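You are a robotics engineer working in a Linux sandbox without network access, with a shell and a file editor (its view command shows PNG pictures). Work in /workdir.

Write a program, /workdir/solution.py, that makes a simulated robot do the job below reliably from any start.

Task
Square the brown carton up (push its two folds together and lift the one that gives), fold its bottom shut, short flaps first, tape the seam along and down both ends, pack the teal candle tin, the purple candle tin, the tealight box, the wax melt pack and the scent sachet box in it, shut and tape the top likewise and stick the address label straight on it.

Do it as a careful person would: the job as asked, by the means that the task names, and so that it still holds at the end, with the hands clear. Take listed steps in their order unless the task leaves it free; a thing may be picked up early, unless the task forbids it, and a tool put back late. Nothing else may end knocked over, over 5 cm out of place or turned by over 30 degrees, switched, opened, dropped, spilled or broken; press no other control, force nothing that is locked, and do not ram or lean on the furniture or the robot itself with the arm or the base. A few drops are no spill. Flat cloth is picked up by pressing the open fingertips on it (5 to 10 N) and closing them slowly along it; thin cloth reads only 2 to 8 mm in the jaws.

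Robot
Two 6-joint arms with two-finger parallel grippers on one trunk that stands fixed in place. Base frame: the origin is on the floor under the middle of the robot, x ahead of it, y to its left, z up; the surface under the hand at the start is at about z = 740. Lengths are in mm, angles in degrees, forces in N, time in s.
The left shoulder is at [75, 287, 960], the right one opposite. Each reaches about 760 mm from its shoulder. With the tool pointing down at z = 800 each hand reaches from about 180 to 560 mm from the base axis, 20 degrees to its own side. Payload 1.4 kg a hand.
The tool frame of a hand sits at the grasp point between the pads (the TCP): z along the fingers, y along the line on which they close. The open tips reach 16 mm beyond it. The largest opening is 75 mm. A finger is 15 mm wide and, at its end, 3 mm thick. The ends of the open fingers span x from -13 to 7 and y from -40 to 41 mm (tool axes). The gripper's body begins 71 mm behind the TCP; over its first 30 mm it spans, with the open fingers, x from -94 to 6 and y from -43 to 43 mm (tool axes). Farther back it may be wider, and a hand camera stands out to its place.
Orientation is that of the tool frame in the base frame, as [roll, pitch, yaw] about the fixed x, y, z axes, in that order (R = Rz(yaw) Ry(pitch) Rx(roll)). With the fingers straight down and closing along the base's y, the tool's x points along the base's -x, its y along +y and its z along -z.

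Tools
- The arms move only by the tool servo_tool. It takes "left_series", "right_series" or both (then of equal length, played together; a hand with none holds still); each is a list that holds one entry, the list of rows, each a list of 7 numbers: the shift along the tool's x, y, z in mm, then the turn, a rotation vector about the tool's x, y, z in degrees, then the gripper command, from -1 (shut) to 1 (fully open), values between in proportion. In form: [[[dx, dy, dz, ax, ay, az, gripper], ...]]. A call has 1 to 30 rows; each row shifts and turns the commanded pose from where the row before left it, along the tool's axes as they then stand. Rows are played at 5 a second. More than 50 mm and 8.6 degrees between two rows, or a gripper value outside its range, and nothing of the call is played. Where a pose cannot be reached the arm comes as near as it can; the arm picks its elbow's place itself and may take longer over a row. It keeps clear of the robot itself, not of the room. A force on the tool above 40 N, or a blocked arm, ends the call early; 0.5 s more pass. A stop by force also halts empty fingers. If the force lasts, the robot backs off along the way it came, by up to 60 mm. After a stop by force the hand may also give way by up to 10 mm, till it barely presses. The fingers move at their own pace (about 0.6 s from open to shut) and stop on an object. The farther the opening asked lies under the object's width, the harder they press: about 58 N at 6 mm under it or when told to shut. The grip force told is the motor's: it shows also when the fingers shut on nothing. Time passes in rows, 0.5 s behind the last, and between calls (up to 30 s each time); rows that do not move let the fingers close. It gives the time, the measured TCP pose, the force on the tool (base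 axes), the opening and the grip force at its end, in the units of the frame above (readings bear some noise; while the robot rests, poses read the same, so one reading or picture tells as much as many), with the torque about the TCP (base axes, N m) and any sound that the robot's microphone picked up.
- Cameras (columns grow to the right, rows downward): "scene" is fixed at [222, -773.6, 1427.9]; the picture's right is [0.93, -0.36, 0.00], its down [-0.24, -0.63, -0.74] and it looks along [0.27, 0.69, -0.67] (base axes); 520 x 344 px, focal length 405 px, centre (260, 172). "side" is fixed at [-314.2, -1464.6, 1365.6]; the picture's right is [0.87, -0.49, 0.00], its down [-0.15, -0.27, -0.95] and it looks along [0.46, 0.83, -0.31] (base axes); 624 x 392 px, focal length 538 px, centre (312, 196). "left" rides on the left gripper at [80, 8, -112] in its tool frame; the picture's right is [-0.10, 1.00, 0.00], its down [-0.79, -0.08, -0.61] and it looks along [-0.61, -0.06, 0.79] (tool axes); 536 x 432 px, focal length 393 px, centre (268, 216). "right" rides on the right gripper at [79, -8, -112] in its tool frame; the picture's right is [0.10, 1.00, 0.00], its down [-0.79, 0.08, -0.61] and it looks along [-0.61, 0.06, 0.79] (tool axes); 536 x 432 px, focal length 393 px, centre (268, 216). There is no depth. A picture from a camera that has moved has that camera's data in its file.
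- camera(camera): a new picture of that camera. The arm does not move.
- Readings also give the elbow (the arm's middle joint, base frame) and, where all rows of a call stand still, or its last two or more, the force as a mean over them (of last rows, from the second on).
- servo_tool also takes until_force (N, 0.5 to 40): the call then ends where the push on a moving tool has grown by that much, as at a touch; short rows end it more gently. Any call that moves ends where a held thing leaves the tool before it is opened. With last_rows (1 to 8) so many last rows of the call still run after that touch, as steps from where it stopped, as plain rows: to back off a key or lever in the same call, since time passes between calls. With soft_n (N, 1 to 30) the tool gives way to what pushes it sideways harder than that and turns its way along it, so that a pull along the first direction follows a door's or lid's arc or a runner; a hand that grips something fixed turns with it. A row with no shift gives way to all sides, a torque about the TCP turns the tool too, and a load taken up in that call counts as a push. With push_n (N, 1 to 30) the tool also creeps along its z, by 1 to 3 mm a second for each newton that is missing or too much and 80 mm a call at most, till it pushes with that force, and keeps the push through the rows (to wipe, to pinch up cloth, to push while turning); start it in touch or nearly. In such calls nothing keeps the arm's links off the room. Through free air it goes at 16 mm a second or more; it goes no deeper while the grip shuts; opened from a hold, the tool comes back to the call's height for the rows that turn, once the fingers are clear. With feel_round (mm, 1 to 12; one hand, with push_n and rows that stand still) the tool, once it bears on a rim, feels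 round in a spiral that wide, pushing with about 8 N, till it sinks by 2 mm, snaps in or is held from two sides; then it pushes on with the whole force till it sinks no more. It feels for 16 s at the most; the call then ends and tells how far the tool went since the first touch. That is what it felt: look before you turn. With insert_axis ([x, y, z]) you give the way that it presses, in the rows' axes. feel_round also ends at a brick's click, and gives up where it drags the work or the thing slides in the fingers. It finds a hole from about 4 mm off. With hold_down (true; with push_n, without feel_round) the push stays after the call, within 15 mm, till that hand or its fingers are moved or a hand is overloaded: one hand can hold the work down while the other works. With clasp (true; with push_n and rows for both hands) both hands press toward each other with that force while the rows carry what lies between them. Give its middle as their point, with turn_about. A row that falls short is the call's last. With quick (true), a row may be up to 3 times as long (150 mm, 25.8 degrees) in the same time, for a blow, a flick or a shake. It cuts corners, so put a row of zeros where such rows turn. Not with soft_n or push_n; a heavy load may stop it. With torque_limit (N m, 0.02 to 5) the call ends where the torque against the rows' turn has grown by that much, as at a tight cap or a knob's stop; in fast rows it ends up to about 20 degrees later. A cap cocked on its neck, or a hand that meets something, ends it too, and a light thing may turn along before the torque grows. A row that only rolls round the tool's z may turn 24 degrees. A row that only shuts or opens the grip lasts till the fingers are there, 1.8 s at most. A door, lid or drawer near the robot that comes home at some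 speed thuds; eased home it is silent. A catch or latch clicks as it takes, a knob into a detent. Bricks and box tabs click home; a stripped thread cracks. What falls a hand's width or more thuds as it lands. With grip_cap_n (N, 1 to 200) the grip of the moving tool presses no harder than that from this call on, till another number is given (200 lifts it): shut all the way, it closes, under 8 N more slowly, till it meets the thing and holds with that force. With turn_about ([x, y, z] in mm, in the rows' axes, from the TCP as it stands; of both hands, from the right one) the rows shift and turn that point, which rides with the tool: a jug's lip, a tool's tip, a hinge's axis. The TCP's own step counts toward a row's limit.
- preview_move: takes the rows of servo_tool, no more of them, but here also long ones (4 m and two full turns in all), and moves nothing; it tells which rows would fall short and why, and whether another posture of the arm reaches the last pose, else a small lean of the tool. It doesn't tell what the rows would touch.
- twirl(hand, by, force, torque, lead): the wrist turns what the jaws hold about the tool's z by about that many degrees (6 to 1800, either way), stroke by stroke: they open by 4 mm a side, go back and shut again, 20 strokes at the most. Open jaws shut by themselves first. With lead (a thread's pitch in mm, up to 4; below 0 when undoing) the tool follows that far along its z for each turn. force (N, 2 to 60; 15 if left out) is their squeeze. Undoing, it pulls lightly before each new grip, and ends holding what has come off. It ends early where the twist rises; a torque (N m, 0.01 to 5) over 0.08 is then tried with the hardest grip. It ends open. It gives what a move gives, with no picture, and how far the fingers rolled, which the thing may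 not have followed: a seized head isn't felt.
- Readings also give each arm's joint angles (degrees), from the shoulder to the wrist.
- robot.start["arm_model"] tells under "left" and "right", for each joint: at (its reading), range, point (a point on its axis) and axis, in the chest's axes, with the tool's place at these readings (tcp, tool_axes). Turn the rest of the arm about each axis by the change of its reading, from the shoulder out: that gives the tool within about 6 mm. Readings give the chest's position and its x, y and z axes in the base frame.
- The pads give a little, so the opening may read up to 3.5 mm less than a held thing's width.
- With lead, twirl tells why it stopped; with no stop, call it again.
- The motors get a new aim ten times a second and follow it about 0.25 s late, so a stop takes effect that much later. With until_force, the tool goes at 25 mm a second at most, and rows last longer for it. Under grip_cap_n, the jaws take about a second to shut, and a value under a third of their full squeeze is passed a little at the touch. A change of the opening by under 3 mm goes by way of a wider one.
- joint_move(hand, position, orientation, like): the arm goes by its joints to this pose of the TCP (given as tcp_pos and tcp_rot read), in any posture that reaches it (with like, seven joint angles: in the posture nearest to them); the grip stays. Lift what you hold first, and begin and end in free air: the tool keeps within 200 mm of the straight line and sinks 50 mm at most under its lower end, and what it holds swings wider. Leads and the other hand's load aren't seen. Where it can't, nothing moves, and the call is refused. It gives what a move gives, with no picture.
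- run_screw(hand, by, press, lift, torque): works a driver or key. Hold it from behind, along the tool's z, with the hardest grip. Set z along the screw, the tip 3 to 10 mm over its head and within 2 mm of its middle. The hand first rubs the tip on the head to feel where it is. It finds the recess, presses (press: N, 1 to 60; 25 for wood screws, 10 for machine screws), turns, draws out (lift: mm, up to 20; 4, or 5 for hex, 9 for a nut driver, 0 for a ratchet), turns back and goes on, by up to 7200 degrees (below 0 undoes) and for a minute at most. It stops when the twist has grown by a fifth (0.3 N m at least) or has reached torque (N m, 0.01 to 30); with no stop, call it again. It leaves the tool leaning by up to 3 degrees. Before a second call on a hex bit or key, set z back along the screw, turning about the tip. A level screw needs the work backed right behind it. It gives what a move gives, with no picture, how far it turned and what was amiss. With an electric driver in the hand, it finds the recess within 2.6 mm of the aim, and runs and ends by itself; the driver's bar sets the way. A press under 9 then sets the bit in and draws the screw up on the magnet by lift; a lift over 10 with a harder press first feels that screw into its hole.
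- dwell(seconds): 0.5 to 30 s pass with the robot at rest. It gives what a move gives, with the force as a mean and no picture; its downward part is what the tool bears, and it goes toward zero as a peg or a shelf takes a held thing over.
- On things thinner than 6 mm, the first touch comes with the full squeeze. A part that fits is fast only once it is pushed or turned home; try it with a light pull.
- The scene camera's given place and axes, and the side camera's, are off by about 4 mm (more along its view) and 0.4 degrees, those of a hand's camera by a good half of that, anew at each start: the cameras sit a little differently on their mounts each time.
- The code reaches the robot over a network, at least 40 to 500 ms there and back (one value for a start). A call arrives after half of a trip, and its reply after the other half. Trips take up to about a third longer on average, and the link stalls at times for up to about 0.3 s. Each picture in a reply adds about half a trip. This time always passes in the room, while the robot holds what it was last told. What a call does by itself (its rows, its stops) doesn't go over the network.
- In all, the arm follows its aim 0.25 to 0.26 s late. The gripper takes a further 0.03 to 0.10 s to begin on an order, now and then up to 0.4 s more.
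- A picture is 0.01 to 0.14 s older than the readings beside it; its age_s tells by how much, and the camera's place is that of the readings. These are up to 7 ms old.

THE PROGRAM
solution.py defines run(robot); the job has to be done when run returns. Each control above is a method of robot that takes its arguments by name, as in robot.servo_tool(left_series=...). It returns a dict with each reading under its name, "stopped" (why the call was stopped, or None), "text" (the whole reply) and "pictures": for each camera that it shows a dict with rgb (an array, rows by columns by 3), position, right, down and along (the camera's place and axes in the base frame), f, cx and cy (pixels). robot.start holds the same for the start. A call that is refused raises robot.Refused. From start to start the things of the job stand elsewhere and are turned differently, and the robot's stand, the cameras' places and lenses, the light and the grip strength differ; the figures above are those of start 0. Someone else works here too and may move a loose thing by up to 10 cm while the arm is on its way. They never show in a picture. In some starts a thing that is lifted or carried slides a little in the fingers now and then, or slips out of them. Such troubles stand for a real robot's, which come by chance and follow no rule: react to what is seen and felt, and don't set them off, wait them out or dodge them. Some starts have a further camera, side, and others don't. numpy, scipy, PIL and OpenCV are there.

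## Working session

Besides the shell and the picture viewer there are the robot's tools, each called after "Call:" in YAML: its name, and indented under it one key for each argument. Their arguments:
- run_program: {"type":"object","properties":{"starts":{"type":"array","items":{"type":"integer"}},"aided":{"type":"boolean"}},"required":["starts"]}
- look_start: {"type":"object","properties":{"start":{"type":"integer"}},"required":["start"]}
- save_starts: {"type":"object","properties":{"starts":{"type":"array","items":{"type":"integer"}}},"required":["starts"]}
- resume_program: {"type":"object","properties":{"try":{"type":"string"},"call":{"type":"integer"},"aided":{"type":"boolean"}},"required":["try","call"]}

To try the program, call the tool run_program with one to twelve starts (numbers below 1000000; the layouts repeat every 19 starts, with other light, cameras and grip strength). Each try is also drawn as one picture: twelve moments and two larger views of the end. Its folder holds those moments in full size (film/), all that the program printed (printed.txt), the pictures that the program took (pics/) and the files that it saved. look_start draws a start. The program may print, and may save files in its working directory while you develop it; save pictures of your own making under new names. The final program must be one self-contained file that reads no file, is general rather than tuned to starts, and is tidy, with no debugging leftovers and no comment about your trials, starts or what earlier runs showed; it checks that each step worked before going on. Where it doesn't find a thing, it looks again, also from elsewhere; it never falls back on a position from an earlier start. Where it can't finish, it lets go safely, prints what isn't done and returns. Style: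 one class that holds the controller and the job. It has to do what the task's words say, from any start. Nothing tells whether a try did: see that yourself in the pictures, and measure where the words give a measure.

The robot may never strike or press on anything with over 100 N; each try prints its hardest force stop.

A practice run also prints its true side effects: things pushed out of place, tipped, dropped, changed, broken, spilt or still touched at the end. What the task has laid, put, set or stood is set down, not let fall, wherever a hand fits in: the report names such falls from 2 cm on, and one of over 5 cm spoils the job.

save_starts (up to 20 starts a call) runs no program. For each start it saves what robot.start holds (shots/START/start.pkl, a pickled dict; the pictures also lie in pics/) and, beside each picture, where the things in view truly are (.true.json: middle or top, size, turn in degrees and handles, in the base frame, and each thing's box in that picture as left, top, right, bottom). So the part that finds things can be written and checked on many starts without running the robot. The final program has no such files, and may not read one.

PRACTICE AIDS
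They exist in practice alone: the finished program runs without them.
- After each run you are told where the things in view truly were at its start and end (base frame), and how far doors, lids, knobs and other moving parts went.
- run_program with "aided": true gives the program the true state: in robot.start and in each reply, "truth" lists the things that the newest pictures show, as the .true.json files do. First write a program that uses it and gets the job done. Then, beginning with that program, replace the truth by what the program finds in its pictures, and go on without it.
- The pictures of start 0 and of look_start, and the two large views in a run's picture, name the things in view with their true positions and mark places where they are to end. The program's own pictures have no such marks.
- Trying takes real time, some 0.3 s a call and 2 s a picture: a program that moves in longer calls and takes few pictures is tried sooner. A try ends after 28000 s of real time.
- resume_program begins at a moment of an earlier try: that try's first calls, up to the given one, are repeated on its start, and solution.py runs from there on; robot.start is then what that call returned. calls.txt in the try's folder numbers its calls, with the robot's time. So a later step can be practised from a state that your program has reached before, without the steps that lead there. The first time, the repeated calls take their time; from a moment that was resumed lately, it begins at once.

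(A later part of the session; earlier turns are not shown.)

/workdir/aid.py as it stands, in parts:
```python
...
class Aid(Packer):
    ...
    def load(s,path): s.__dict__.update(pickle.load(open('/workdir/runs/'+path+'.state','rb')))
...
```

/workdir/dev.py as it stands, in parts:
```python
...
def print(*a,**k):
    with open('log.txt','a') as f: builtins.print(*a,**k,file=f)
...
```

```bash
cd /workdir; cat src/c_survey.py; cat aid.py; cat tools/s.sh tools/v.sh tools/p.sh
```

```text
    # Sight

    def look(self, camera):
        """A new view of a camera: its picture in hue, saturation and brightness, and what the robot hides in it."""
        picture = self.robot.camera(camera=camera)['pictures'][camera]
        view = SimpleNamespace(
            name=camera, focus=picture['f'], centre=vec(picture['cx'], picture['cy']) - 0.5, patches={},
            stated=(vec(*picture['position']), np.array([picture[key] for key in ('right', 'down', 'along')]).T),
            tool=self.reading(camera) if camera in HANDS else None)
        view.camera = true_camera(view, self.error[camera])
        rgb = cv2.GaussianBlur(np.float32(picture['rgb']), (0, 0), 0.7)
        height, width = rgb.shape[:2]
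        spots = cast(view, np.stack(np.meshgrid(np.arange(0, width, 4), np.arange(0, height, 4)), -1), TABLE)
        coarse = rgb[::4, ::4]
        table = ((np.abs(spots - (480, -130, TABLE)) < (220, 520, 1)).all(-1) & (np.abs(coarse.max(-1) - 160) < 75)
                 & (coarse.min(-1) > 0.75 * coarse.max(-1)))
        greys = self.grey.setdefault(camera, [])
        if table.mean() > 0.1 or not greys:
            greys.append(np.median(coarse[table], 0) if table.any() else vec(150, 150, 150))
        view.hsv = cv2.cvtColor(np.float32(rgb / np.median(greys, 0)), cv2.COLOR_RGB2HSV)
        hidden, near = np.zeros((2, height, width), np.uint8)
        for hand in HANDS:
            centres, radii = hull(hand, self.joints(hand), self.width(hand))
            depths = ((centres - view.camera[0]) @ view.camera[1])[:, 2]
            for pixel, depth, radius in zip(np.round(project(view, centres)).astype(int), depths, radii):
                if depth > radius + 15:
                    cv2.circle(near, pixel.tolist(), int(view.focus * (radius + 18) / depth), 1, -1)
                    if radius > 25 and hand != camera:
                        cv2.circle(hidden, pixel.tolist(), int(view.focus * (radius + 8) / depth), 1, -1)
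        hidden |= cv2.morphologyEx(near & coloured(view, 'black'), cv2.MORPH_OPEN, np.ones((5, 5)))
        view.clear = ndimage.distance_transform_cdt(np.pad(hidden == 0, 1))[1:-1, 1:-1]
        return view

    def calibrate(self, views):
        """Finds the things, and the errors of arms and cameras that make all views agree on their places."""
        sights = []
        for name, (colour, parts) in self.shapes.items():
            found = consensus(views, colour, parts, self.behind)
            if found:
                self.places[name] = found[0][1]
                sights += [(view, name, rim(view, colour, placed(parts, place), 5)) for view, place in found]
        self.adjust(views, sights)
        sights = []
        for name, place in self.places.items():
            colour, parts = self.shapes[name]
            for view in views:
                agreed, share = match([view], colour, placed(parts, place))
                if agreed > 0.5 and share > 0.2:
                    sights.append((view, name, rim(view, colour, placed(parts, place), 3)))
        self.adjust(views, sights)

    def adjust(self, views, sights):
        """Refines errors and places so that each (view, thing, rim) fits."""
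        values = {**self.error, **self.places}
        ends = np.cumsum([len(value) for value in values.values()])
        spans = {name: slice(end - len(values[name]), end) for name, end in zip(values, ends)}
        known = {}

        def residuals(numbers):
            keys = [(k, *numbers[spans[view.name]], *numbers[spans[name]]) for k, (view, name, _) in enumerate(sights)]
            for key, (view, name, pixels) in zip(keys, sights):
                if key not in known:
                    view.camera = true_camera(view, numbers[spans[view.name]])
                    known[key] = misfit(view, pixels[::len(pixels) // 40 + 1],
                                        placed(self.shapes[name][1], numbers[spans[name]]))
            return np.concatenate([known[key] for key in keys])

        places = np.concatenate(list(self.places.values()))
        spread = np.concatenate([ARM_SPREAD, ARM_SPREAD, SCENE_SPREAD]) / 10
        numbers = refine(residuals, np.concatenate(list(values.values())), np.concatenate([0 * spread, places]),
                         np.concatenate([spread, np.full(len(places), 20)]), 7)
        for name, span in spans.items():
            (self.error if name in self.error else self.places)[name] = numbers[span]
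        for view in views:
            view.camera = true_camera(view, self.error[view.name])

    def peek(self, hand, target, distance=380, stance=(0, 15, 0)):
        """Takes a hand to where its camera sees a point, and looks. The stance's yaw counts from the arm's heading."""
        toward = heading(target - vec(60, 300 * SIDE[hand], 0))

        def make(yaw, pitch, roll, away):
            rot = tool(toward + yaw, pitch, roll)
            return {hand: (target - rot @ CAMERA - away[..., None] * (rot @ SIGHT), rot)}

        ranges = [(value - span, value, value + span) for value, span in zip((*stance, distance), (50, 35, 35, 130))]
        numbers, mark = self.plan(make, ranges, self.obstacles())
        if mark > 0.4:
            self.gather({hand: spelled(make, numbers)[hand][0]}, self.grip[hand])
        return self.look(hand)

    def park(self, hand):
        home = vec(90, 570 * SIDE[hand], 980), tool(80 * SIDE[hand])
        if apart(self.aim[hand], home)[0] > 5:
            self.travel(hand, home)

    def note(self, name, place):
        """Takes note of where a thing lies."""
        self.places[name] = place = np.array(place, float)
        rot = rz(place[2])
        self.blocks[name] = [block(rot @ (part.min(0) + part.max(0)) / 2 + vec(*place[:2], TABLE), rot,
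                                   np.ptp(part, axis=0) / 2) for part in BULK.get(name, self.shapes[name][1])]

    def find_poster(self, views):
        """Finds the poster by the bright edge of its foot."""
        x, y, yaw = np.meshgrid(np.arange(540, 880, 7), np.arange(-450, -60, 20), np.arange(-15, 16, 3))
        rots = rz(yaw.reshape(-1, 1))
        feet = np.stack([x.ravel(), y.ravel(), np.full(x.size, TABLE)], -1)
        lines = feet[:, None] + np.linspace(-210, 210, 22)[:, None] * rots[..., 1]
        best = brightening(views, lines, 9 * rots[..., 0]).argmax()
        foot, board = feet[best], rots[best, 0] @ ry(18)
        self.behind = foot[0] + 50
        self.blocks['poster'] = [block(foot + board @ vec(75, 0, 130), board, (80, 230, 190))]
        self.blocks['decor'] = [block(foot + vec(200, 0, 0), np.eye(3), (80, 1200, 130)),
                                block(foot + vec(260, 0, 0), np.eye(3), (50, 1200, 600))]

    def find_edges(self, views):
        """Finds the table's front and left edges."""
        spots = np.array([self.places[name][:2] for name in GOODS])
        xs, ys = np.arange(120, spots[:, 0].min() - 20, 4), np.arange(spots[:, 1].max() + 60, 700, 4)
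        lines = np.stack(np.meshgrid(xs, np.linspace(-650, 300, 60), TABLE, indexing='ij'), -1)[:, :, 0]
        steps = brightening(views, lines, vec(5, 0, 0))
        self.front = xs[steps > 0.6 * steps.max()].max() if steps.max() > 0 else xs[-1]
        view = self.peek('left', vec(self.front + 170, ys[0] + 110, TABLE), 450)
        self.park('left')
        lines = np.stack(np.meshgrid(self.front + np.linspace(20, 350, 60), ys, TABLE), -1)[:, :, 0]
        steps = np.abs(brightening([view], lines, vec(0, -5, 0)))
        self.left_edge = ys[steps >= 0.6 * steps.max()].min()
        self.log('edge', self.left_edge, steps.max().round(3), np.median(steps).round(3))

    def survey(self):
        """Finds all things and calibrates arms and cameras on them."""
        self.blocks['unknown'] = [block((500, 0, TABLE), np.eye(3), (400, 900, 85)),
                                  block((800, -200, TABLE), np.eye(3), (220, 600, 340))]
        for hand in HANDS:
            self.park(hand)
        views = [self.look('scene')]
        self.find_poster(views)
        seen = {name: consensus(views, *shape, self.behind) for name, shape in self.shapes.items()}
        seen = {name: vec(*found[0][1][:2], TABLE) for name, found in seen.items() if found}
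        goods = np.median([seen[name] for name in GOODS if name in seen] + [vec(self.behind - 300, 120, TABLE)], 0)
        middle = seen.get(CARTON, vec(self.behind - 320, -260, TABLE))
        right = seen.get(GUN, vec(self.behind - 250, -570, TABLE))
        between = (goods + middle) / 2
        for hand, looks in (('left', ((goods, (0, 10, 0)), (goods, (75, 0, 0)), (goods, (-70, 5, 0)),
                                      (goods, (20, 20, 35)), (between, (-10, 15, -30)), (between, (30, 30, 0)))),
                            ('right', ((right, (0, 15, 0)), (middle, (-70, 0, 0)), (middle, (10, 10, 30)),
                                       (between, (70, 5, 0)), (goods, (0, 35, 0)), (between, (-20, 15, -30))))):
            views += [self.peek(hand, target, stance=stance) for target, stance in looks]
            self.park(hand)
        self.calibrate(views)
        self.find_poster(views)
        for name in self.shapes:
            if name not in self.places:
                self.seek(name)
        self.find_edges(views)
        del self.blocks['unknown']
        self.places[CARTON][2] = wrap(self.places[CARTON][2] + 90, 180) - 90
        self.places[LABEL][2] = wrap(self.places[LABEL][2], 180)
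        for name, place in self.places.items():
            self.note(name, place)

    def spot(self, name, views):
        """Takes note of a thing if the views show it, be it near its last place or elsewhere."""
        colour, parts = self.shapes[name]
        last = self.places.get(name)
        for guess in ([] if last is None else [last]) + [None]:
            if guess is None:
                found = consensus(views, colour, parts, self.behind)
                if not found:
                    return False
                guess = found[0][1]
            place = fit(views, colour, lambda place: placed(parts, place), guess, (18, 8, 4))
            marks = [match([view], colour, placed(parts, place)) for view in views]
            if any(agreed > 0.62 and share > 0.25 for agreed, share in marks):
                if name != GUN and last is not None:
                    place[2] = last[2] + wrap(place[2] - last[2], 180)
                self.note(name, place)
                return True
        return False

    def approach(self, name, make, ranges, solid, touched, width, cameras=('scene',)):
        """Plans paths at a thing, takes the hands to their beginnings and looks whether it is still there.

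        solid and touched are functions that give the blocks. Returns the numbers for make.
        """
        sure = name == CARTON and self.holding
        for _ in range(5):
            before = self.places[name]
            numbers, mark = self.plan(make, ranges, solid(), touched(), width)
            if mark < -0.6:
                raise Failed(f'there is no room for the hands at the {name}')
            self.gather({hand: path[0] for hand, path in spelled(make, numbers).items()}, width)
            if sure:
                return numbers
            if not self.spot(name, [self.look(camera) for camera in cameras]):
                self.seek(name)
                sure = np.abs(self.places[name] - before).max() < 15
            elif np.abs(self.places[name] - before).max() < 15:
                return numbers
        raise Failed(f'the {name} does not stay in its place')

    def seek(self, name):
        """Looks for a thing from one lookout after the other, the nearest to its last place first."""
        last = self.places.get(name, vec(450, -570 if name == GUN else 100))[:2]
        for hand, target in sorted(LOOKOUTS, key=lambda lookout: np.linalg.norm(lookout[1] - last)):
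            if self.held[hand] is None:
                view = self.peek(hand, vec(*target, TABLE), 450)
                for free in HANDS:
                    if self.held[free] is None:
                        self.park(free)
                if self.spot(name, [view, self.look('scene')]):
                    return
        raise Failed(f'the {name} is not to be found')
"development wrapper: truth, logging, saved state"
import sys,os,builtins,pickle,traceback,time
sys.path.insert(0,'/workdir')
from packer import *
import packer,dev
from dev import f0,f1,ypr
np.set_printoptions(precision=1,suppress=True,linewidth=170)
print=dev.print
def draw(v,sets,colour=(0,255,0)):
    im=v.rgb[:,:,::-1].copy(); im[v.clear==0]//=2
    for parts in sets:
        for part in parts:
            if ((part-v.camera[0])@v.camera[1])[:,2].min()>10: cv2.polylines(im,[cv2.convexHull(np.int32(np.round(project(v,part)*16)))],True,colour,1,cv2.LINE_AA,4)
    return im[::-1,::-1].copy() if v.name in HANDS else im
def near(r):
    H=[]
    for h in HANDS:
        pose=(vec(*r[h+'_tcp_pos']),Rotation.from_euler('xyz',r[h+'_tcp_rot'],degrees=True).as_matrix()); H.append(hull(h,inverse(h,pose),r[h+'_grip_width']))
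    (a,ra),(b,rb)=H; D=np.linalg.norm(a[:,None]-b,axis=-1)-ra[:,None]-rb; i,j=np.unravel_index(D.argmin(),D.shape)
    open('/workdir/view/meets.txt','a').write(repr([r[h+k] for h in HANDS for k in('_tcp_pos','_tcp_rot','_grip_width')])+'\n')
    return f'gap {D.min():.0f} balls {i-len(a)},{j-len(b)}'
class Aid(Packer):
    def __init__(s,robot):
        s.T={}; s.calls=0; s.views=[]; s.seen=[]
        class R:
            start=robot.start; Refused=robot.Refused
            def __getattr__(_,k):
                def f(**kw):
                    r=getattr(robot,k)(**kw); s.calls+=1; s.keep(r)
                    if k=='camera': s.pic=r['pictures'][kw['camera']]
                    if r.get('stopped'): print('  STOP',s.calls,r['stopped'])
                    for kk,v in r.items():
                        if 'out of reach' in kk: print('  !!',s.calls,kk[:5],v[:90],near(r) if 'other arm' in v else '')
                        if 'heard' in kk and 'rip' not in v: print('  sound',s.calls,v)
                    return r
                return f
        super().__init__(R()); s.keep(robot.start)
    def keep(s,r):
        if r.get('truth'):
            s.seen=r['truth']
            for t in r['truth']:
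                n=t['name']
                if n=='candle tin':
                    d=[(np.linalg.norm(np.subtract(s.T[k]['centre'],t['centre']))+abs(wrap(s.T[k]['yaw']-t['yaw']))*.2 if k in s.T else 45,k) for k in('tin0','tin1')]; n=min(d)[1]
                s.T[n]=t
    def cam(s,c):
        try: return s.robot.camera(camera=c)
        except s.robot.Refused: pass
    def look(s,c):
        v=super().look(c); v.rgb=s.pic['rgb']; v.call=s.calls; s.views.append(v); return v
    def dump(s,tag):
        "pickles the views taken since the last dump"
        for v in s.views: v.patches={}
        pickle.dump((s.views,s.fields()),open(f'{tag}.views','wb')); s.views=[]
    def fields(s): return {k:v for k,v in s.__dict__.items() if k not in('robot','views','pic')}
    def save(s,tag):
        pickle.dump(s.fields(),open(f'{tag}.state','wb')); print('#####',tag,'call',s.calls,'t',s.state['time_s'])
    def load(s,path): s.__dict__.update(pickle.load(open('/workdir/runs/'+path+'.state','rb')))
    def tr(s):
        o=[]
        W={t['name'].split()[2]:t for t in s.seen if t['name'].endswith(' wall')}
        if VERB[0] and W and not any(t['name']=='brown carton' for t in s.seen):
            n,t=list(W.items())[0]; o.append(f"{n}{f0(t['centre'])}a{np.degrees(np.arcsin(abs(t['axis'][2]))):.0f}")
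        for t in s.seen:
            n=t['name']
            if n=='brown carton': o.append(f"C{f0(t['centre'])}y{t['yaw']:.0f}t{t['tilt']}")
            elif GOODSLOG[0] and n in('candle tin',TEALIGHTS,WAX,SACHET) and CARTON in s.places and np.linalg.norm(t['centre'][:2]-s.places[CARTON][:2])<130:
                C=s.T.get('brown carton inside'); pl=vec(*C['top'][:2],C['yaw']) if C else s.places[CARTON]
                o.append(n[0]+f0((vec(*t['centre'])-within(pl,0,0,0))@rz(pl[2]))+f"y{wrap(t['yaw']-pl[2],180):.0f}t{t.get('tilt')}")
            elif n=='red tape gun' and t['centre'][2]>775: o.append(f"G{f0(t['centre'])}t{t['tilt']}")
            elif 'moves' in t and 'carton' in n and abs(t['now'])>3: o.append(''.join(w[0] for w in n.replace('back','k').split()[2:])+f"={t['now']:.0f}")
        return ' '.join(sorted(o))
    def log(s,tag,*a):
        print(s.calls,tag,*a,*[h[0].upper()+f0(s.tip(h))+f0(s.force(h)) for h in HANDS if abs(s.tip(h)[1])<540 or s.tip(h)[0]>130],s.tr())
def main(f):
    def run(robot):
        try: f(robot)
        except Exception: print(traceback.format_exc(limit=-5)); builtins.print('EXC')
    return run
def why(p,hand,path,solid,touched=(),width=None,other=None):
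    q=inverse(hand,(np.array([x[0] for x in path]),np.array([x[1] for x in path]))); c,r=p.hull(hand,q,width)
    o=[f'{hand} slack {slack(q).min():.0f}@{slack(q).argmin()} q{q[slack(q).argmin()].round()}']
    names={id(b):n for n,B in p.blocks.items() for b in B}
    for nm,B,k0 in (('solid',solid,0),('touched',touched,len(r)-BEHIND)):
        if not len(B) or np.isnan(q).any(): continue
        D=np.array([[clearance(c[:,k:k+1],r[k:k+1],[b]) for k in range(k0,len(r))] for b in B]); i=np.unravel_index(D.argmin(),D.shape)
        o.append(f'{nm} {D.min():.0f} {names.get(id(B[i[0]]),i[0])} ball {i[1]+k0-len(r)} moment {i[2]}')
    q2=p.joints(OTHER[hand])[None] if other is None else inverse(OTHER[hand],(np.array([x[0] for x in other]),np.array([x[1] for x in other])))
    g=spacing((c,r),p.hull(OTHER[hand],q2,None if other is None else width)); o.append(f'gap {g.min():.0f}@{g.argmin()}')
    return '; '.join(o)
def _plan(s,make,ranges,solid,touched=(),width=None,*a,**k):
    t=time.process_time(); x,mark=Packer.plan(s,make,ranges,solid,touched,width,*a,**k); who=make.__qualname__.split('.')[1]
    if who=='opening' and not hasattr(s,'zone'): return x,mark
    if who not in('peek','carrying') or mark<0.6: print(s.calls,'plan',who,f'{mark:.2f}',x.round(),f'{time.process_time()-t:.1f}s')
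    if mark<0.4:
        paths=spelled(make,x)
        for h in paths: print('    why',why(s,h,paths[h],solid,touched,width,paths.get(OTHER[h])))
    return x,mark
Aid.plan=_plan
def _spot(s,name,views):
    b=s.places.get(name); ok=Packer.spot(s,name,views); c,parts=s.shapes[name]
    if ok:
        pl=s.places[name]; a,sh=match(views,c,placed(parts,pl))
        print(s.calls,'spot',name,f0(pl),'moved',None if b is None else f0(pl-b),f'{a:.2f} {sh:.2f}','err',s.err(name))
    else: print(s.calls,'spot',name,'FAILED')
    for v in views:
        if hasattr(v,'rgb'): cv2.imwrite(f'v{v.call:03d}_{v.name}.jpg',draw(v,[placed(parts,s.places[name])] if name in s.places else []))
    return ok
Aid.spot=_spot
def _err(s,name):
    pl=s.places[name]
    if 'tin' in name: T=[t for k,t in s.T.items() if k.startswith('tin')]; t=min(T,key=lambda t:np.linalg.norm(t['centre'][:2]-pl[:2])) if T else None
    else: t=s.T.get({CARTON:'brown carton',GUN:'red tape gun',LABEL:'address label'}.get(name,name))
    if t is None: return None
    c=vec(*t['centre']); y=t['yaw']+90*(name==LABEL)
    if name==CARTON:
        if s.shapes[name][1][0][:,2].max()<20:
            if t not in s.seen: return '?'
            c=c+rz(y)@vec(78.5,-2,0)
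        else:
            W={t['name'].split()[2]:t for t in s.seen if t['name'].endswith(' wall')}
            if 'left' in W and 'right' in W: a,b=(vec(*W[k]['centre']) for k in('left','right')); c=(a+b)/2; y=heading(b-a)
            elif 'back' in W and t in s.seen: c=(c+W['back']['centre'])/2
            else: return '?'
    return f0([*(pl[:2]-c[:2]),0 if 'tin' in name else wrap(pl[2]-y,180)])
Aid.err=_err
def resume(robot,path):
    r=robot.dwell(seconds=0.5); robot.start.update(r); p=Aid(robot); st=p.state; p.load(path); p.state=st; p.calls+=1; p.aim={h:true_pose(h,p.command[h],p.error[h]) for h in HANDS} if 'aim' not in pickle.load(open('/workdir/runs/'+path+'.state','rb')) else p.aim; return p
VERB=[0]; GOODSLOG=[0]
def _play(s,paths,*a,**k):
    if VERB[0]==2 and len(paths)==2 and len(paths['left'])>3:
        for goals in zip(*paths.values()):
            r=_play(s,{h:[g] for h,g in zip(paths,goals)},*a,**k)
        return r
    r=Packer.play(s,paths,*a,**k)
    if VERB[0]: print('   ',s.calls,*[h[0].upper()+f0(s.tip(h))+'lag'+f1(s.lag(h))+f0(s.force(h)) for h in paths],s.tr())
    return r
Aid.play=_play
#!/bin/bash
# usage: s.sh run [n]: the steps that each start got through, and the last lines of its log
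for d in /workdir/runs/$1_*; do echo "== $(basename $d): $(grep '^#####' $d/log.txt | awk '{printf "%s@%s ",$2,$4}')"
grep -v -E '^ +[~^]+$|^$|^    [a-z]|^Traceback' $d/log.txt | sed -E 's/ [LR]\([^)]*\)\([^)]*\)//g; s/np.float64//g; s/^  File .*line ([0-9]+), in/  @/; s/the force on the tool changed.*/force/' | awk '/^  @/{printf "%s",$0; next}{print}' | tail -${2:-4} | cut -c1-${3:-190}; done
#!/bin/bash
# usage: v.sh run_startS from to [width]: log lines between two call numbers
awk -v a=$2 -v b=$3 '{n=$1; if($1=="STOP"||$1=="!!"||$1=="sound")n=$2; if(n ~ /^[0-9]+$/)c=n+0; if(c>=a&&c<=b)print}' /workdir/runs/$1/log.txt | grep -v -E "^ +[~^]+$|^$|^    [a-z]+[.( ][^wlr]|^Traceback|^  File|FAILED|levels" | sed -E "s/np.float64//g; s/the force on the tool changed.*/force/; ${POS:-s/ [LR]\([^)]*\)\([^)]*\)//g}; s/ +/ /g" | cut -c1-${4:-170}
#!/bin/bash
# usage: p.sh run cols scale [n]: montage of the last n pictures of a run, hand pictures upright
cd /workdir; python3 - <<X
import cv2,sys,glob
sys.path.insert(0,'tools')
from mont import mont
f=sorted(glob.glob('runs/$1*/pics/*.png'))[-${4:-99}:]
a=[cv2.imread(k) if 'scene' in k or 'side' in k else cv2.imread(k)[::-1,::-1].copy() for k in f]
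mont(a,'view/a.png',$2,$3)
X
```

```bash
cd /workdir; POS='s/x/x/' tools/v.sh 077_start0 500 640 260; ls runs/077_start0 runs/077_start0/film; cat runs/077_start0/printed.txt | tail -5; cat dev.py | head -40
```

```text
501 in [-0.9 -0.8 -0.5] R(398 -196 809)(-2 -1 1) C(466 -113 792)y-58t90 c(-35 38 26)y-56t0 c(39 38 26)y-9t0 fbf=90 kbf=90 kw=92 rbf=90 rw=88 t(-54 -26 25)y-2t0 w(56 -23 75)y-1t6
 STOP 502 stopped in row 3 (right hand): force
502 put wax melt pack [0. 0. 0.] R(415 -186 781)(-1 1 1) C(467 -112 792)y-58t89 c(-35 38 27)y-55t1 c(40 48 27)y-10t1 fbf=90 kbf=90 kw=92 lbf=90 rbf=90 rw=88 t(-54 -26 27)y-2t1 w(57 -4 47)y-2t1
504 out R(437 -170 950)(-1 -1 -2) C(471 -110 792)y-56t90 c(-36 38 26)y-55t0 c(40 49 26)y-10t0 kw=92 lw=88 rbf=90 rw=88 t(-53 -26 25)y-2t0 w(53 -11 19)y-4t0
##### wax call 505 t 1000.8
508 spot scent sachet box (298 20 -49) moved (6 12 3) 1.00 0.80 err (0 -1 0)
511 took scent sachet box 38.8 R(304 11 748)(-0 -1 1) C(471 -110 792)y-56t90 c(-36 38 26)y-55t0 c(40 49 26)y-10t0 fbf=90 kbf=90 kw=92 lbf=90 lw=88 t(-53 -26 25)y-2t0 w(53 -11 19)y-4t0
517 spot carton (407 -149 -56) moved (-3 10 2) 1.00 0.34 err (-1 6 1)
520 in [ 2.7 -0.1 -2.2] R(413 -113 847)(-2 -0 0) C(471 -110 792)y-56t90 c(-36 38 26)y-55t0 c(40 49 26)y-10t0 fbf=90 kw=92 lbf=90 lw=88 s(-14 25 113)y1t5 t(-53 -26 25)y-2t0 w(53 -11 19)y-4t0
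524 put scent sachet box [ 1. 0.1 -2.8] R(414 -113 792)(-2 -1 2) C(471 -110 792)y-56t90 c(-36 38 26)y-55t0 c(40 49 26)y-10t0 fbf=90 kbf=90 kw=92 lbf=90 lw=88 rbf=90 s(-14 28 57)y1t5 t(-53 -26 25)y-2t0 w(53 -11 19)y-4t0
526 out R(410 -118 948)(2 0 -0) C(471 -110 792)y-56t90 c(-36 38 26)y-55t0 c(40 49 26)y-10t0 kw=92 lbf=90 lw=88 rw=88 s(-14 28 56)y0t0 t(-53 -26 25)y-2t0 w(53 -11 19)y-4t0
##### scent call 527 t 1039.7
527 plan folding 0.58 [-42. 10. 45. -4. 106. 36. -26. 8. 29.] 2.6s
530 spot carton (407 -157 -56) moved (0 -8 -0) 1.00 0.73 err (-1 -2 0)
549 held 15 L(409 -83 817)(4 -4 10) R(487 -189 806)(-5 11 13) C(472 -111 792)y-56t90 c(-35 38 26)y-56t0 c(41 48 26)y-10t0 fbf=90 lbf=90 ltf=114 lw=88 rbf=90 rtf=134 rw=88 s(-14 28 56)y0t0 t(-53 -26 25)y-2t0 w(53 -11 19)y-4t0
552 let go L(414 -92 814)(2 -2 13) R(482 -193 885)(0 0 -1) C(472 -111 792)y-56t90 c(-35 38 26)y-56t0 c(40 49 26)y-10t1 fbf=90 kbf=90 lbf=90 ltf=114 lw=88 rtf=81 rw=88 s(-14 28 56)y0t0 t(-53 -26 25)y-2t0 w(53 -11 19)y-4t0
552 plan folding 1.00 [-16. -12. 11. -19. 17. 18. 34. 15. 18.] 0.4s
566 held 4 L(415 -91 814)(3 -1 0) R(407 -175 849)(-2 -4 4) C(467 -25 792)y-24t90 c(-36 37 26)y-56t0 c(41 47 26)y-11t0 fbf=90 kbf=90 ktf=10 kw=91 lbf=90 ltf=108 lw=89 rtf=81 s(-15 25 56)y0t0 t(-55 -28 25)y-3t0 w(52 -11 19)y-5t0
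568 let go L(400 -68 887)(2 -3 0) R(408 -186 840)(-4 -2 9) C(465 -24 792)y-23t90 c(-35 37 26)y-56t0 c(41 48 26)y-11t0 kbf=90 ktf=10 kw=91 lbf=90 ltf=69 lw=89 rtf=81 s(-14 26 56)y0t0 t(-55 -28 25)y-3t0 w(52 -10 19)y-5t0
568 plan folding 1.00 [ 52. 5. 21. -24. 13. 21. 5. 15. 10.] 0.2s
579 held 1 L(393 -105 849)(0 3 1) R(408 -186 840)(-3 -3 10) C(465 -24 792)y-23t90 c(-35 37 26)y-56t0 c(41 48 26)y-11t0 kbf=90 ktf=11 kw=91 lbf=90 ltf=85 lw=89 rtf=81 s(-14 26 56)y0t0 t(-55 -28 25)y-3t0 w(52 -10 19)y-5t0
581 let go L(431 -81 910)(-4 3 -1) R(369 -202 908)(3 1 -0) C(465 -24 792)y-23t90 c(-35 37 26)y-56t0 c(41 48 26)y-11t0 fbf=90 kw=91 ltf=68 lw=89 rtf=81 rw=89 s(-14 26 56)y0t0 t(-55 -28 25)y-2t0 w(52 -10 19)y-5t0
##### shut2 call 581 t 1144.5
584 spot carton (439 -90 -21) moved (31 66 34) 0.68 1.00 err ?
584 plan shove -4.81 [ 38. -7. -5. 30. -30. 35.] 0.5s
 why left slack 7@0 q[ 56. 6. 134. 5. 106. 111.]; solid 42 robot ball -10 moment 1; touched 12 0 ball -28 moment 2; gap nan@0
 why right slack -99@0 q[ 8. nan nan nan 59. -20.]; gap nan@0
 ('shut2', self.shut_top), ('tape2', lambda: self.seal(self.final))]
 lambda: self.obstacles('table', CARTON), touched, 0))
packer.Failed: there is no room for the hands at the carton
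runs/077_start0:
calls.txt
film
film.png
log.txt
pics
printed.txt
purple.state
s188_scene.jpg
s190_left.jpg
s356_scene.jpg
s358_left.jpg
s372_scene.jpg
s374_left.jpg
scent.state
shut.state
shut2.state
solution.py
square.state
survey.state
tape.state
teal.state
tealight.state
upend.state
upright.state
v035_left.jpg
v051_left.jpg
v054_right.jpg
v056_right.jpg
v058_scene.jpg
v060_right.jpg
v075_right.jpg
v078_left.jpg
v094_left.jpg
v096_scene.jpg
v098_scene.jpg
v107_scene.jpg
v109_scene.jpg
v118_scene.jpg
v121_scene.jpg
v124_right.jpg
v126_scene.jpg
v175_scene.jpg
v177_scene.jpg
v194_scene.jpg
v218_scene.jpg
v242_right.jpg
v254_scene.jpg
v257_scene.jpg
v268_scene.jpg
v271_scene.jpg
v278_right.jpg
v343_scene.jpg
v346_scene.jpg
v362_scene.jpg
v378_right.jpg
v388_right.jpg
v400_right.jpg
v408_right.jpg
v422_left.jpg
v437_left.jpg
v441_right.jpg
v443_right.jpg
v445_scene.jpg
v457_right.jpg
v471_left.jpg
v485_left.jpg
v489_right.jpg
v498_right.jpg
v508_right.jpg
v517_right.jpg
v530_scene.jpg
v584_scene.jpg
wax.state

runs/077_start0/film:
00_0s.png
01_47s.png
02_128s.png
03_197s.png
04_263s.png
05_419s.png
06_489s.png
07_650s.png
08_698s.png
09_842s.png
10_1110s.png
11_1155s.png
EXC
import numpy as np, pickle, cv2
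from scipy.spatial.transform import Rotation as Rot
from kin import *
np.set_printoptions(precision=1,suppress=True,linewidth=170)
import builtins
def print(*a,**k):
    with open('log.txt','a') as f: builtins.print(*a,**k,file=f)
def f0(v): return '('+' '.join(f'{x:.0f}' for x in v)+')'
def f1(v): return '('+' '.join(f'{x:.1f}' for x in v)+')'
def pose(r,h):
    return np.array(r[h+'_tcp_pos'],float), Rot.from_euler('xyz', r[h+'_tcp_rot'], degrees=True).as_matrix()
def ang(R0,R1): return np.degrees(Rot.from_matrix(R0.T@R1).magnitude())
def ypr(R):
    a=Rot.from_matrix(R@DOWN).as_euler('ZYX',degrees=True); return np.array([a[0],-a[1],a[2]])
def dense(p0,R0,p1,R1,step=35,a=7):
    rv=Rot.from_matrix(R0.T@R1).as_rotvec()
    n=int(max(1,np.ceil(np.linalg.norm(p1-p0)/step),np.ceil(np.degrees(np.linalg.norm(rv))/a)))
    return [(p0+(p1-p0)*(i+1)/n,R0@Rot.from_rotvec(rv*(i+1)/n).as_matrix()) for i in range(n)]
def torows(p0,R0,poses,g):
    rows=[]
    for p,R in poses:
        rows.append([*map(float,R0.T@(p-p0)),*map(float,Rot.from_matrix(R0.T@R).as_rotvec(degrees=True)),float(g)]); p0,R0=p,R
    return rows
class Dev:
    def __init__(s,robot):
        s.robot=robot; s.r=robot.start; s.g={h:(1 if s.r[h+'_grip_width']>70 else -1) for h in('left','right')}; s.n=0; s.showgun=False; s.cmd={}
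    def st(s,h,tag=''):
        r=s.r; p,R=pose(r,h)
        ex=[(k,v) for k,v in r.items() if not k.startswith(('left_','right_','chest','truth','pictures','text','time_s','stopped','arm_model')) and 'joints allow' not in k]
        print(f"{s.n} {h[0]} {tag} p{f1(p)} {f0(ypr(R))} F{f0(r.get(h+'_mean force',r[h+'_wrist_force']))} w{r[h+'_grip_width']:.1f}",r['stopped'] or '',ex or '')
    def rows(s,h,rows,**kw):
        s.n+=1; s.r=s.robot.servo_tool(**{h+'_series':[rows]},**kw); return s.r
    def go(s,h,p,R,g=None,step=35,**kw):
        if g is not None: s.g[h]=g
        p0,R0=pose(s.r,h); P=dense(p0,R0,np.array(p,float),R,step)
        m=min(margin(h,*x) for x in P)
        if m<0: print('  !! margin',m)
        rows=torows(p0,R0,P,s.g[h])
        for i in range(0,len(rows),30): s.rows(h,rows[i:i+30],**kw)
        s.st(h,f'go {np.array(p,float)}')
```

View /workdir/runs/077_start0/film/10_1110s.png

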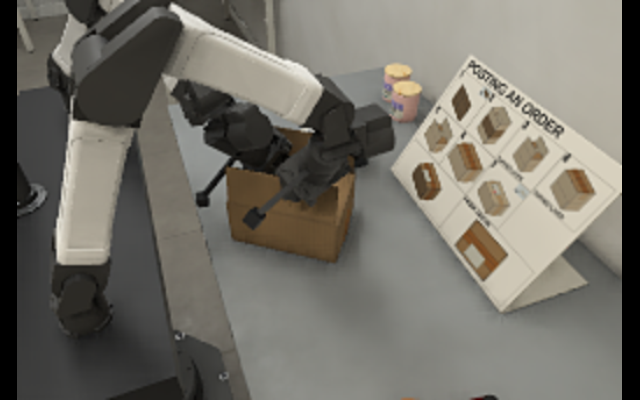

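```bash
cd /workdir; sed -n 1,75p src/a_sight.py; POS='s/x/x/' tools/v.sh 077_start4 395 640 260 | grep -E "out|held|let go|plan"
```

```text
def prism(length, width, low, high, middle=(0, 0)):
    """The corners of an upright box."""
    return np.array([[middle[0] + x * length / 2, middle[1] + y * width / 2, z]
                     for x in (-1, 1) for y in (-1, 1) for z in (low, high)])


def drum(radius, low, high, middle=(0, 0)):
    """Points round the two rims of an upright cylinder."""
    return np.array([[middle[0] + radius * cos(angle), middle[1] + radius * sin(angle), z]
                     for angle in range(0, 360, 15) for z in (low, high)])


def carton(across, top, long, skew):
    """The corners of the squared carton, with the long flaps on its walls folded in by an angle and its ends skew."""
    corners = prism(2 * HALF_LONG, across, 0, top)
    if long < 90:
        corners = np.vstack([corners, prism(2 * HALF_LONG, across - 2 * FLAP * sin(long), top, top + FLAP * cos(long))])
    return corners @ np.array([[1, 0, 0], [sin(skew), cos(skew), 0], [0, 0, 1]])


def placed(parts, place):
    """The parts of a thing that stands on the table at place: x, y and yaw."""
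    return [part @ rz(place[2]).T + vec(place[0], place[1], TABLE) for part in parts]


def corrected(pose, error):
    """A pose turned and shifted in its own axes."""
    return pose[0] + pose[1] @ error[3:], pose[1] @ Rotation.from_rotvec(error[:3], degrees=True).as_matrix()


def true_pose(hand, pose, error):
    """Where a tool truly is that reads this pose, given the errors of its six joints and of its mount."""
    joints = inverse(hand, pose)
    return corrected(forward(hand, joints + error[:6])[0], error[6:]) if slack(joints) > -90 else pose


def read_pose(hand, pose, error):
    """What a tool reads that truly has this pose."""
    joints = inverse(hand, corrected(pose, -error[6:]))
    return forward(hand, joints - error[:6])[0] if slack(joints) > -90 else pose


def true_camera(view, error):
    """The pose of a view's camera, given the error of its arm or of its mount."""
    if view.name not in HANDS:
        return corrected(view.stated, error)
    pos, rot = true_pose(view.name, view.tool, error)
    change = rot @ view.tool[1].T
    return pos + change @ (view.stated[0] - view.tool[0]), change @ view.stated[1]


def project(view, spots):
    """Where points show in a view, as columns and rows."""
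    local = (spots - view.camera[0]) @ view.camera[1]
    return view.centre + view.focus * local[..., :2] / np.maximum(local[..., 2:], 10.0)


def cast(view, pixels, height):
    """Where the rays of these pixels come to a height."""
    pos, rot = view.camera
    rays = np.concatenate([(pixels - view.centre) / view.focus, np.ones(pixels.shape[:-1] + (1,))], -1) @ rot.T
    return pos + rays * (height - pos[2]) / np.minimum(rays[..., 2:], -1e-3)


def sample(view, image, spots):
    """The values of an image at points of the room; nan where they are hidden or out of view."""
    columns, rows = np.moveaxis(np.round(project(view, spots)).astype(int), -1, 0)
    inside = (columns >= 0) & (columns < image.shape[1]) & (rows >= 0) & (rows < image.shape[0])
    columns, rows = columns * inside, rows * inside
    return np.where(inside & (view.clear[rows, columns] > 1), image[rows, columns], np.nan)


def brightening(views, lines, normals):
414 plan carrying 0.44 [-15. 21. 50.] 0.1s
437 out R(378 -125 952)(-1 1 -2) C(452 -121 792)y-56t90 c(-19 49 25)y-61t7 c(37 39 26)y-51t0 kw=92 lbf=90 lw=88 rw=88 t(-56 -32 25)y3t0
438 plan carrying -4.71 [-15. 22. -4.] 0.0s
438 plan stage 1.00 [355. 50. 140.] 0.0s
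473 out R(427 -157 946)(-2 -0 -1) C(452 -119 792)y-55t90 c(-19 49 25)y-61t6 c(40 48 26)y-45t0 fbf=90 kw=92 lw=88 rw=88 t(-57 -32 25)y3t0 w(46 -3 19)y2t0
474 plan carrying -5.39 [-15. -12. 94.] 0.0s
474 plan stage 1.00 [357. 49. 152.] 0.0s
474 plan carrying 0.44 [ 50. -7. -15. -36.] 0.1s
474 plan carrying -5.01 [-45. 2. 94. 43.] 0.0s
474 plan carrying 0.44 [ 50. -8. -14. -38.] 0.1s
522 out R(398 -119 946)(4 1 0) C(462 -111 792)y-53t90 c(-19 48 25)y-60t6 c(40 48 26)y-45t0 kw=92 lbf=90 lw=88 rw=88 s(-32 33 57)y-1t6 t(-55 -32 25)y4t0 w(45 -3 19)y2t0
523 plan folding 0.51 [-38. -57. 31. 10. 67. 39. 0. -2. 31.] 1.3s
527 plan folding 0.71 [ -35. -110. 18. 26. 84. 38. -10. 18. 31.] 1.3s
550 held 14 L(393 -96 816)(4 -5 12) R(475 -195 802)(-8 13 14) C(465 -113 792)y-52t90 c(-19 48 25)y-61t4 c(40 48 26)y-45t0 fbf=90 lbf=90 ltf=114 lw=88 rbf=90 rtf=134 rw=88 s(-32 32 56)y-2t3 t(-57 -32 25)y3t0 w(45 -4 19)y1t0
553 let go L(398 -102 815)(1 -0 10) R(472 -198 885)(-3 0 -1) C(465 -114 792)y-52t90 c(-19 48 26)y-60t0 c(41 47 26)y-45t0 fbf=90 lbf=90 ltf=114 lw=88 rtf=81 rw=88 s(-32 32 56)y-1t0 t(-56 -31 25)y3t0 w(45 -4 19)y1t0
553 plan folding 1.00 [-19. -7. 16. -22. -4. 11. 42. 7. 25.] 0.4s
567 held 4 L(398 -102 815)(-1 3 -1) R(402 -186 851)(-4 -2 4) C(451 -35 792)y-20t90 c(-17 48 25)y-60t6 c(40 48 26)y-46t0 fbf=90 kw=92 lbf=90 ltf=102 lw=88 rtf=81 s(-26 33 56)y1t6 t(-57 -31 25)y3t0 w(45 -4 19)y1t0
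569 let go L(379 -81 888)(3 -2 -0) R(400 -202 833)(1 -0 -0) C(445 -30 792)y-20t90 c(-17 48 25)y-60t6 c(40 49 26)y-45t0 kbf=90 kw=92 ltf=68 lw=88 rtf=81 rw=88 s(-26 33 56)y1t6 t(-56 -32 25)y4t0 w(45 -3 19)y2t0
569 plan folding 1.00 [ 58. 11. 28. -28. 3. 15. 4. 12. 7.] 0.2s
582 held 3 L(377 -108 850)(1 -1 3) R(400 -202 833)(-2 -0 0) C(436 -30 792)y-21t90 c(-17 48 25)y-60t6 c(41 48 26)y-45t0 kbf=90 kw=92 lbf=90 ltf=86 lw=88 rtf=81 s(-26 33 56)y1t6 t(-57 -33 25)y3t0 w(45 -4 19)y2t0
584 let go L(415 -80 909)(1 -0 -1) R(366 -214 910)(1 0 0) C(436 -30 792)y-21t90 c(-17 48 25)y-60t6 c(40 47 26)y-45t0 fbf=90 kw=92 ltf=68 lw=88 rtf=81 rw=88 s(-26 33 56)y1t6 t(-57 -33 25)y3t0 w(45 -4 19)y2t0
591 plan shove -4.69 [ 40. -15. -9. 30. -30. 35.] 0.5s
```

```bash
cd /workdir; grep -n -A32 "^CARTON\|^GOODS\|^SHAPES" src/a_sight.py | sed -n 1,70p; ls shots/0; python3 -c "
import json;T=json.load(open('shots/0/pics/000_scene.true.json'));
T=T if isinstance(T,list) else list(T.values())[0]
for t in T: print({k:v for k,v in t.items() if k!='box'})" | cut -c1-260
```

```text
266:CARTON, GUN, LABEL = 'carton', 'tape gun', 'label'
267:GOODS = (TEAL, PURPLE, TEALIGHTS, WAX, SACHET)
268:SHAPES = {TEAL: ('teal', [drum(26, 0, 38)]), PURPLE: ('purple', [drum(26, 0, 38)]),
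269-          TEALIGHTS: ('yellow', [prism(82, 42, 0, 36)]), WAX: ('pink', [prism(90, 46, 0, 24)]),
270-          SACHET: ('green', [prism(60, 40, 0, 22)]), CARTON: ('brown', [prism(362, 250, 0, 9)]),
271-          GUN: ('red', [drum(37, 50, 52, (35, 8)), prism(131, 21, 12, 41, (-91, -18))]),
272-          LABEL: ('white', [prism(102, 62, 74, 75)])}
273-# The room that things take up, where that is more than their colour shows
274-BULK = {GUN: [prism(116, 116, 0, 58, (35, 8)), prism(131, 24, 0, 42, (-91, -18)), prism(110, 70, 0, 54, (112, -32))],
275-        LABEL: [prism(122, 120, 0, 75, (35, 0)), prism(100, 60, 72, 77)]}
276-LOOKOUTS = [('left', (330, 300)), ('left', (560, 300)), ('left', (700, 120)), ('right', (640, -80)),
277-            ('right', (330, -30)), ('right', (560, -620)), ('right', (350, -620)), ('right', (450, -300))]
278-# The goods' slots: along and across the carton, over the table, and how far the hand leans there
279-SLOTS = {TEAL: (-32, 32, 8, 16), PURPLE: (25, 32, 8, 16), TEALIGHTS: (-46, -33, 8, -6), WAX: (47, -32, 8, -6),
280-         SACHET: (-13, 28, 45, 6)}
281-
282-
283-def packing_grip(name):
284-    """The pitch and the offset of the grip with which the hand gets one of the goods into its slot."""
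285-    return -15, abs(SLOTS[name][0]) - 25
pics
start.pklTraceback (most recent call last):
  File "<string>", line 4, in <module>
    for t in T: print({k:v for k,v in t.items() if k!='box'})
             ^
TypeError: 'float' object is not iterable
```

```bash
cd /workdir; POS='s/x/x/' tools/v.sh 077_start0 375 420 260 | sed -E 's/ (fbf|kbf|kw|lbf|rbf|lw|rw)=[0-9]+//g'; POS='s/x/x/' tools/v.sh 077_start4 317 400 260 | sed -E 's/ (fbf|kbf|kw|lbf|rbf|lw|rw)=[0-9]+//g' | grep -E "took|spot carton| in | put | out "
```

```text
375 inspect (153, 104, 0) [ 396.1 -156.2 -55.9 -1.8] [1. 1. 1. 1. 0.5 0.6] C(458 -112 792)y-57t90
##### upright call 375 t 729.5
378 spot teal candle tin (322 183 9) moved (3 4 3) 1.00 1.00 err (-0 4 0)
383 took teal candle tin 51.4 R(315 184 754)(0 1 0) C(458 -112 792)y-57t90
388 spot carton (394 -147 -57) moved (-2 9 -1) 0.95 0.36 err (-1 9 -0)
390 in [-0.2 1.8 -0.9] R(404 -113 820)(-0 0 0) C(458 -112 792)y-57t90 c(-36 28 87)y-54t15
394 put teal candle tin [-4.7 -1.8 -2.7] R(408 -109 765)(1 0 2) C(458 -112 792)y-57t90 c(-33 35 32)y-54t17
396 out R(391 -117 959)(-0 0 -1) C(460 -111 792)y-56t90 c(-34 32 26)y-56t0
##### teal call 397 t 775.1
400 spot purple candle tin (327 91 27) moved (1 0 -2) 1.00 1.00 err (0 2 0)
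403 took purple candle tin 52.4 R(329 91 754)(-1 -2 2) C(460 -111 792)y-56t90 c(-34 32 26)y-56t0
408 spot carton (406 -160 -55) moved (12 -12 1) 1.00 0.40 err (9 -4 0)
411 in [-0.8 0.2 0.2] R(444 -164 818)(0 0 0) C(460 -111 792)y-56t90 c(-34 32 26)y-56t0 c(35 34 85)y-9t15
415 put purple candle tin [-0.6 0.6 -2.2] R(444 -165 765)(-1 -0 6) C(460 -111 792)y-56t90 c(-34 32 26)y-56t0 c(37 34 32)y-9t15
417 out R(433 -170 960)(-0 1 -1) C(463 -109 792)y-57t90 c(-34 30 26)y-56t0 c(38 34 26)y-9t0
##### purple call 418 t 815.9
418 plan carrying -4.99 [-15. 21. 66.] 0.0s
 why right slack -99@0 q[ 58. nan nan nan 105. -98.]; gap nan@0
418 plan stage 0.99 [311. 78. 143.] 0.0s
418 plan carrying -4.96 [-32. 1. 66. 51.] 0.0s
 why right slack -99@0 q[ 60. nan nan nan 122. -96.]; gap nan@0
324 took teal candle tin 52.7 L(595 317 756)(0 0 1) C(461 -106 792)y-56t90
330 put teal candle tin [ 2.4 -1.7 -4.6] L(353 52 756)(-5 5 16) C(461 -106 792)y-56t90
341 took teal candle tin 51.8 R(353 58 753)(1 1 1) C(461 -106 792)y-56t90
346 spot carton (396 -145 -56) moved (-0 10 -1) 0.96 0.41 err (-3 7 0)
348 in [-0.4 0.2 0.1] R(406 -109 818)(0 0 1) C(461 -106 792)y-56t90 c(-34 29 85)y-60t16
351 put teal candle tin [-5.1 -0.8 -2.1] R(411 -108 768)(1 0 0) C(461 -106 792)y-56t90 c(-33 34 34)y-60t18
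353 out R(393 -113 960)(0 -0 -1) C(463 -105 792)y-56t90 c(-25 30 26)y-61t9
361 took purple candle tin 52.9 R(683 -19 754)(-2 -1 1) C(463 -105 792)y-56t90 c(-25 30 26)y-61t9
368 put purple candle tin [-1.4 -1.9 -5.1] R(355 56 753)(-0 -1 3) C(463 -105 792)y-56t90 c(-25 30 26)y-61t9
377 took purple candle tin 53.0 R(354 54 750)(0 1 0) C(463 -105 792)y-56t90 c(-25 30 26)y-61t9
381 spot carton (402 -156 -56) moved (6 -11 1) 1.00 0.39 err (2 -6 0)
383 in [-1.8 1.4 -0.7] R(441 -163 819)(0 -1 0) C(463 -105 792)y-56t90 c(-25 30 26)y-61t9 c(35 28 90)y-49t16
388 put purple candle tin [-2.9 -2.6 -2.4] R(443 -159 762)(-0 -0 1) C(463 -105 792)y-56t90 c(-26 31 26)y-61t9 c(34 31 32)y-49t16
390 out R(428 -167 957)(-1 -0 -1) C(464 -104 792)y-57t90 c(-26 30 26)y-60t8 c(34 32 26)y-49t0
399 took tealight box 41.6 L(388 170 751)(-1 0 0) C(464 -104 792)y-57t90 c(-26 30 26)y-60t8 c(34 32 26)y-49t0
```

```bash
cd /workdir; POS='s/x/x/' tools/v.sh 077_start14 255 340 260 | head -30;  POS='s/x/x/' tools/v.sh 077_start0 191 240 260
```

```text
260 inspect (153, 177, 0) [ 385.9 -208.9 -59.6 3.9] [0.6 0.9 0.6 0.9 0.1 0.3] C(328 -241 866)y-60t90
##### upend call 260 t 482.6
260 plan folding 0.46 [ 6. -60. 33. -1. 26. 34. 1. 32. -1.] 2.8s
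263 spot carton (384 -202 -58) moved (-2 6 1) 0.81 0.43 err (-13 5 1)
280 held 4 L(336 -133 871)(-2 2 -1) R(420 -273 872)(-4 3 7) C(330 -244 866)y-60t90 fbf=4 kw=90 lbf=162 lw=90 rbf=144 rw=90
282 let go L(343 -144 957)(-0 -1 -1) R(419 -268 959)(-2 0 -1) C(331 -244 866)y-60t90 kw=90 lbf=99 lw=90 rbf=87 rw=90
282 plan folding 1.00 [ 21. -18. 38. -53. -54. 32. 33. 22. 10.] 0.2s
285 spot carton (388 -204 -59) moved (4 -2 -0) 0.73 1.00 err (-9 1 1)
300 held 3 L(400 -172 921)(2 -1 4) R(352 -201 919)(-2 -1 1) C(377 -218 867)y-59t90 fbf=8 kbf=74 kw=93 lbf=99 lw=87 rbf=89 rw=87
302 let go L(434 -150 976)(-4 3 -1) R(322 -221 976)(1 0 2) C(375 -219 866)y-59t90 fbf=8 kbf=42 kw=93 lbf=99 lw=87 rbf=89 rw=87
##### shut call 302 t 572.4
302 plan take_gun 1.00 [-47. 0. 22.] 0.0s
306 spot tape gun (486 -620 12) moved (-0 2 0) 1.00 0.47 err (-9 2 1)
311 gun 21.9 R(451 -646 755)(1 -0 2) C(409 -136 924)y-65t121
324 spot carton (465 -110 -65) moved (77 94 -6) 0.36 1.45 err ?
324 plan shove 1.00 [ 45. 6. -7. 35. -10. 26.] 0.2s
340 spot carton (469 -112 -66) moved (4 -2 -1) 0.40 1.38 err ?
340 plan shove 1.00 [ 43. 6. 9. 39. -11. 28.] 0.2s
191 inspect (153, 177, 0) [ 395.3 -158.2 -55.2 4. ] [1. 1. 1. 1. 0.5 0.3] C(328 -194 866)y-56t90
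##### upend call 191 t 360.5
191 plan folding 0.55 [ 4. -55. 28. -0. 28. 34. 11. 27. 27.] 1.5s
194 spot carton (393 -156 -57) moved (-2 2 -1) 1.00 0.70 err (-1 -0 -0)
213 held 5 L(346 -92 875)(3 -3 6) R(436 -225 874)(-4 2 8) C(331 -211 866)y-52t90 kw=93 lbf=165 lw=87 rbf=141 rw=87
215 let go L(352 -99 957)(2 -2 1) R(431 -218 958)(-3 2 -1) C(332 -210 866)y-52t90 kw=93 lbf=101 lw=87 rbf=86 rw=87
215 plan folding 1.00 [ 8. 32. -6. -52. 7. 28. 9. 41. -20.] 0.2s
218 spot carton (394 -166 -52) moved (0 -9 4) 0.96 0.87 err (-1 0 0)
236 held 3 L(408 -143 921)(0 1 5) R(370 -175 923)(2 1 5) C(333 -210 866)y-53t90 fbf=85 kbf=87 kw=92 lbf=101 lw=88 rbf=90 rw=88
238 let go L(441 -117 973)(-3 2 -2) R(339 -200 972)(1 -0 -1) C(332 -210 866)y-52t90 fbf=50 kbf=51 kw=92 lbf=101 lw=88 rbf=88 rw=88
##### shut call 238 t 448.9
238 plan take_gun 1.00 [-48. -0. 24.] 0.0s
```

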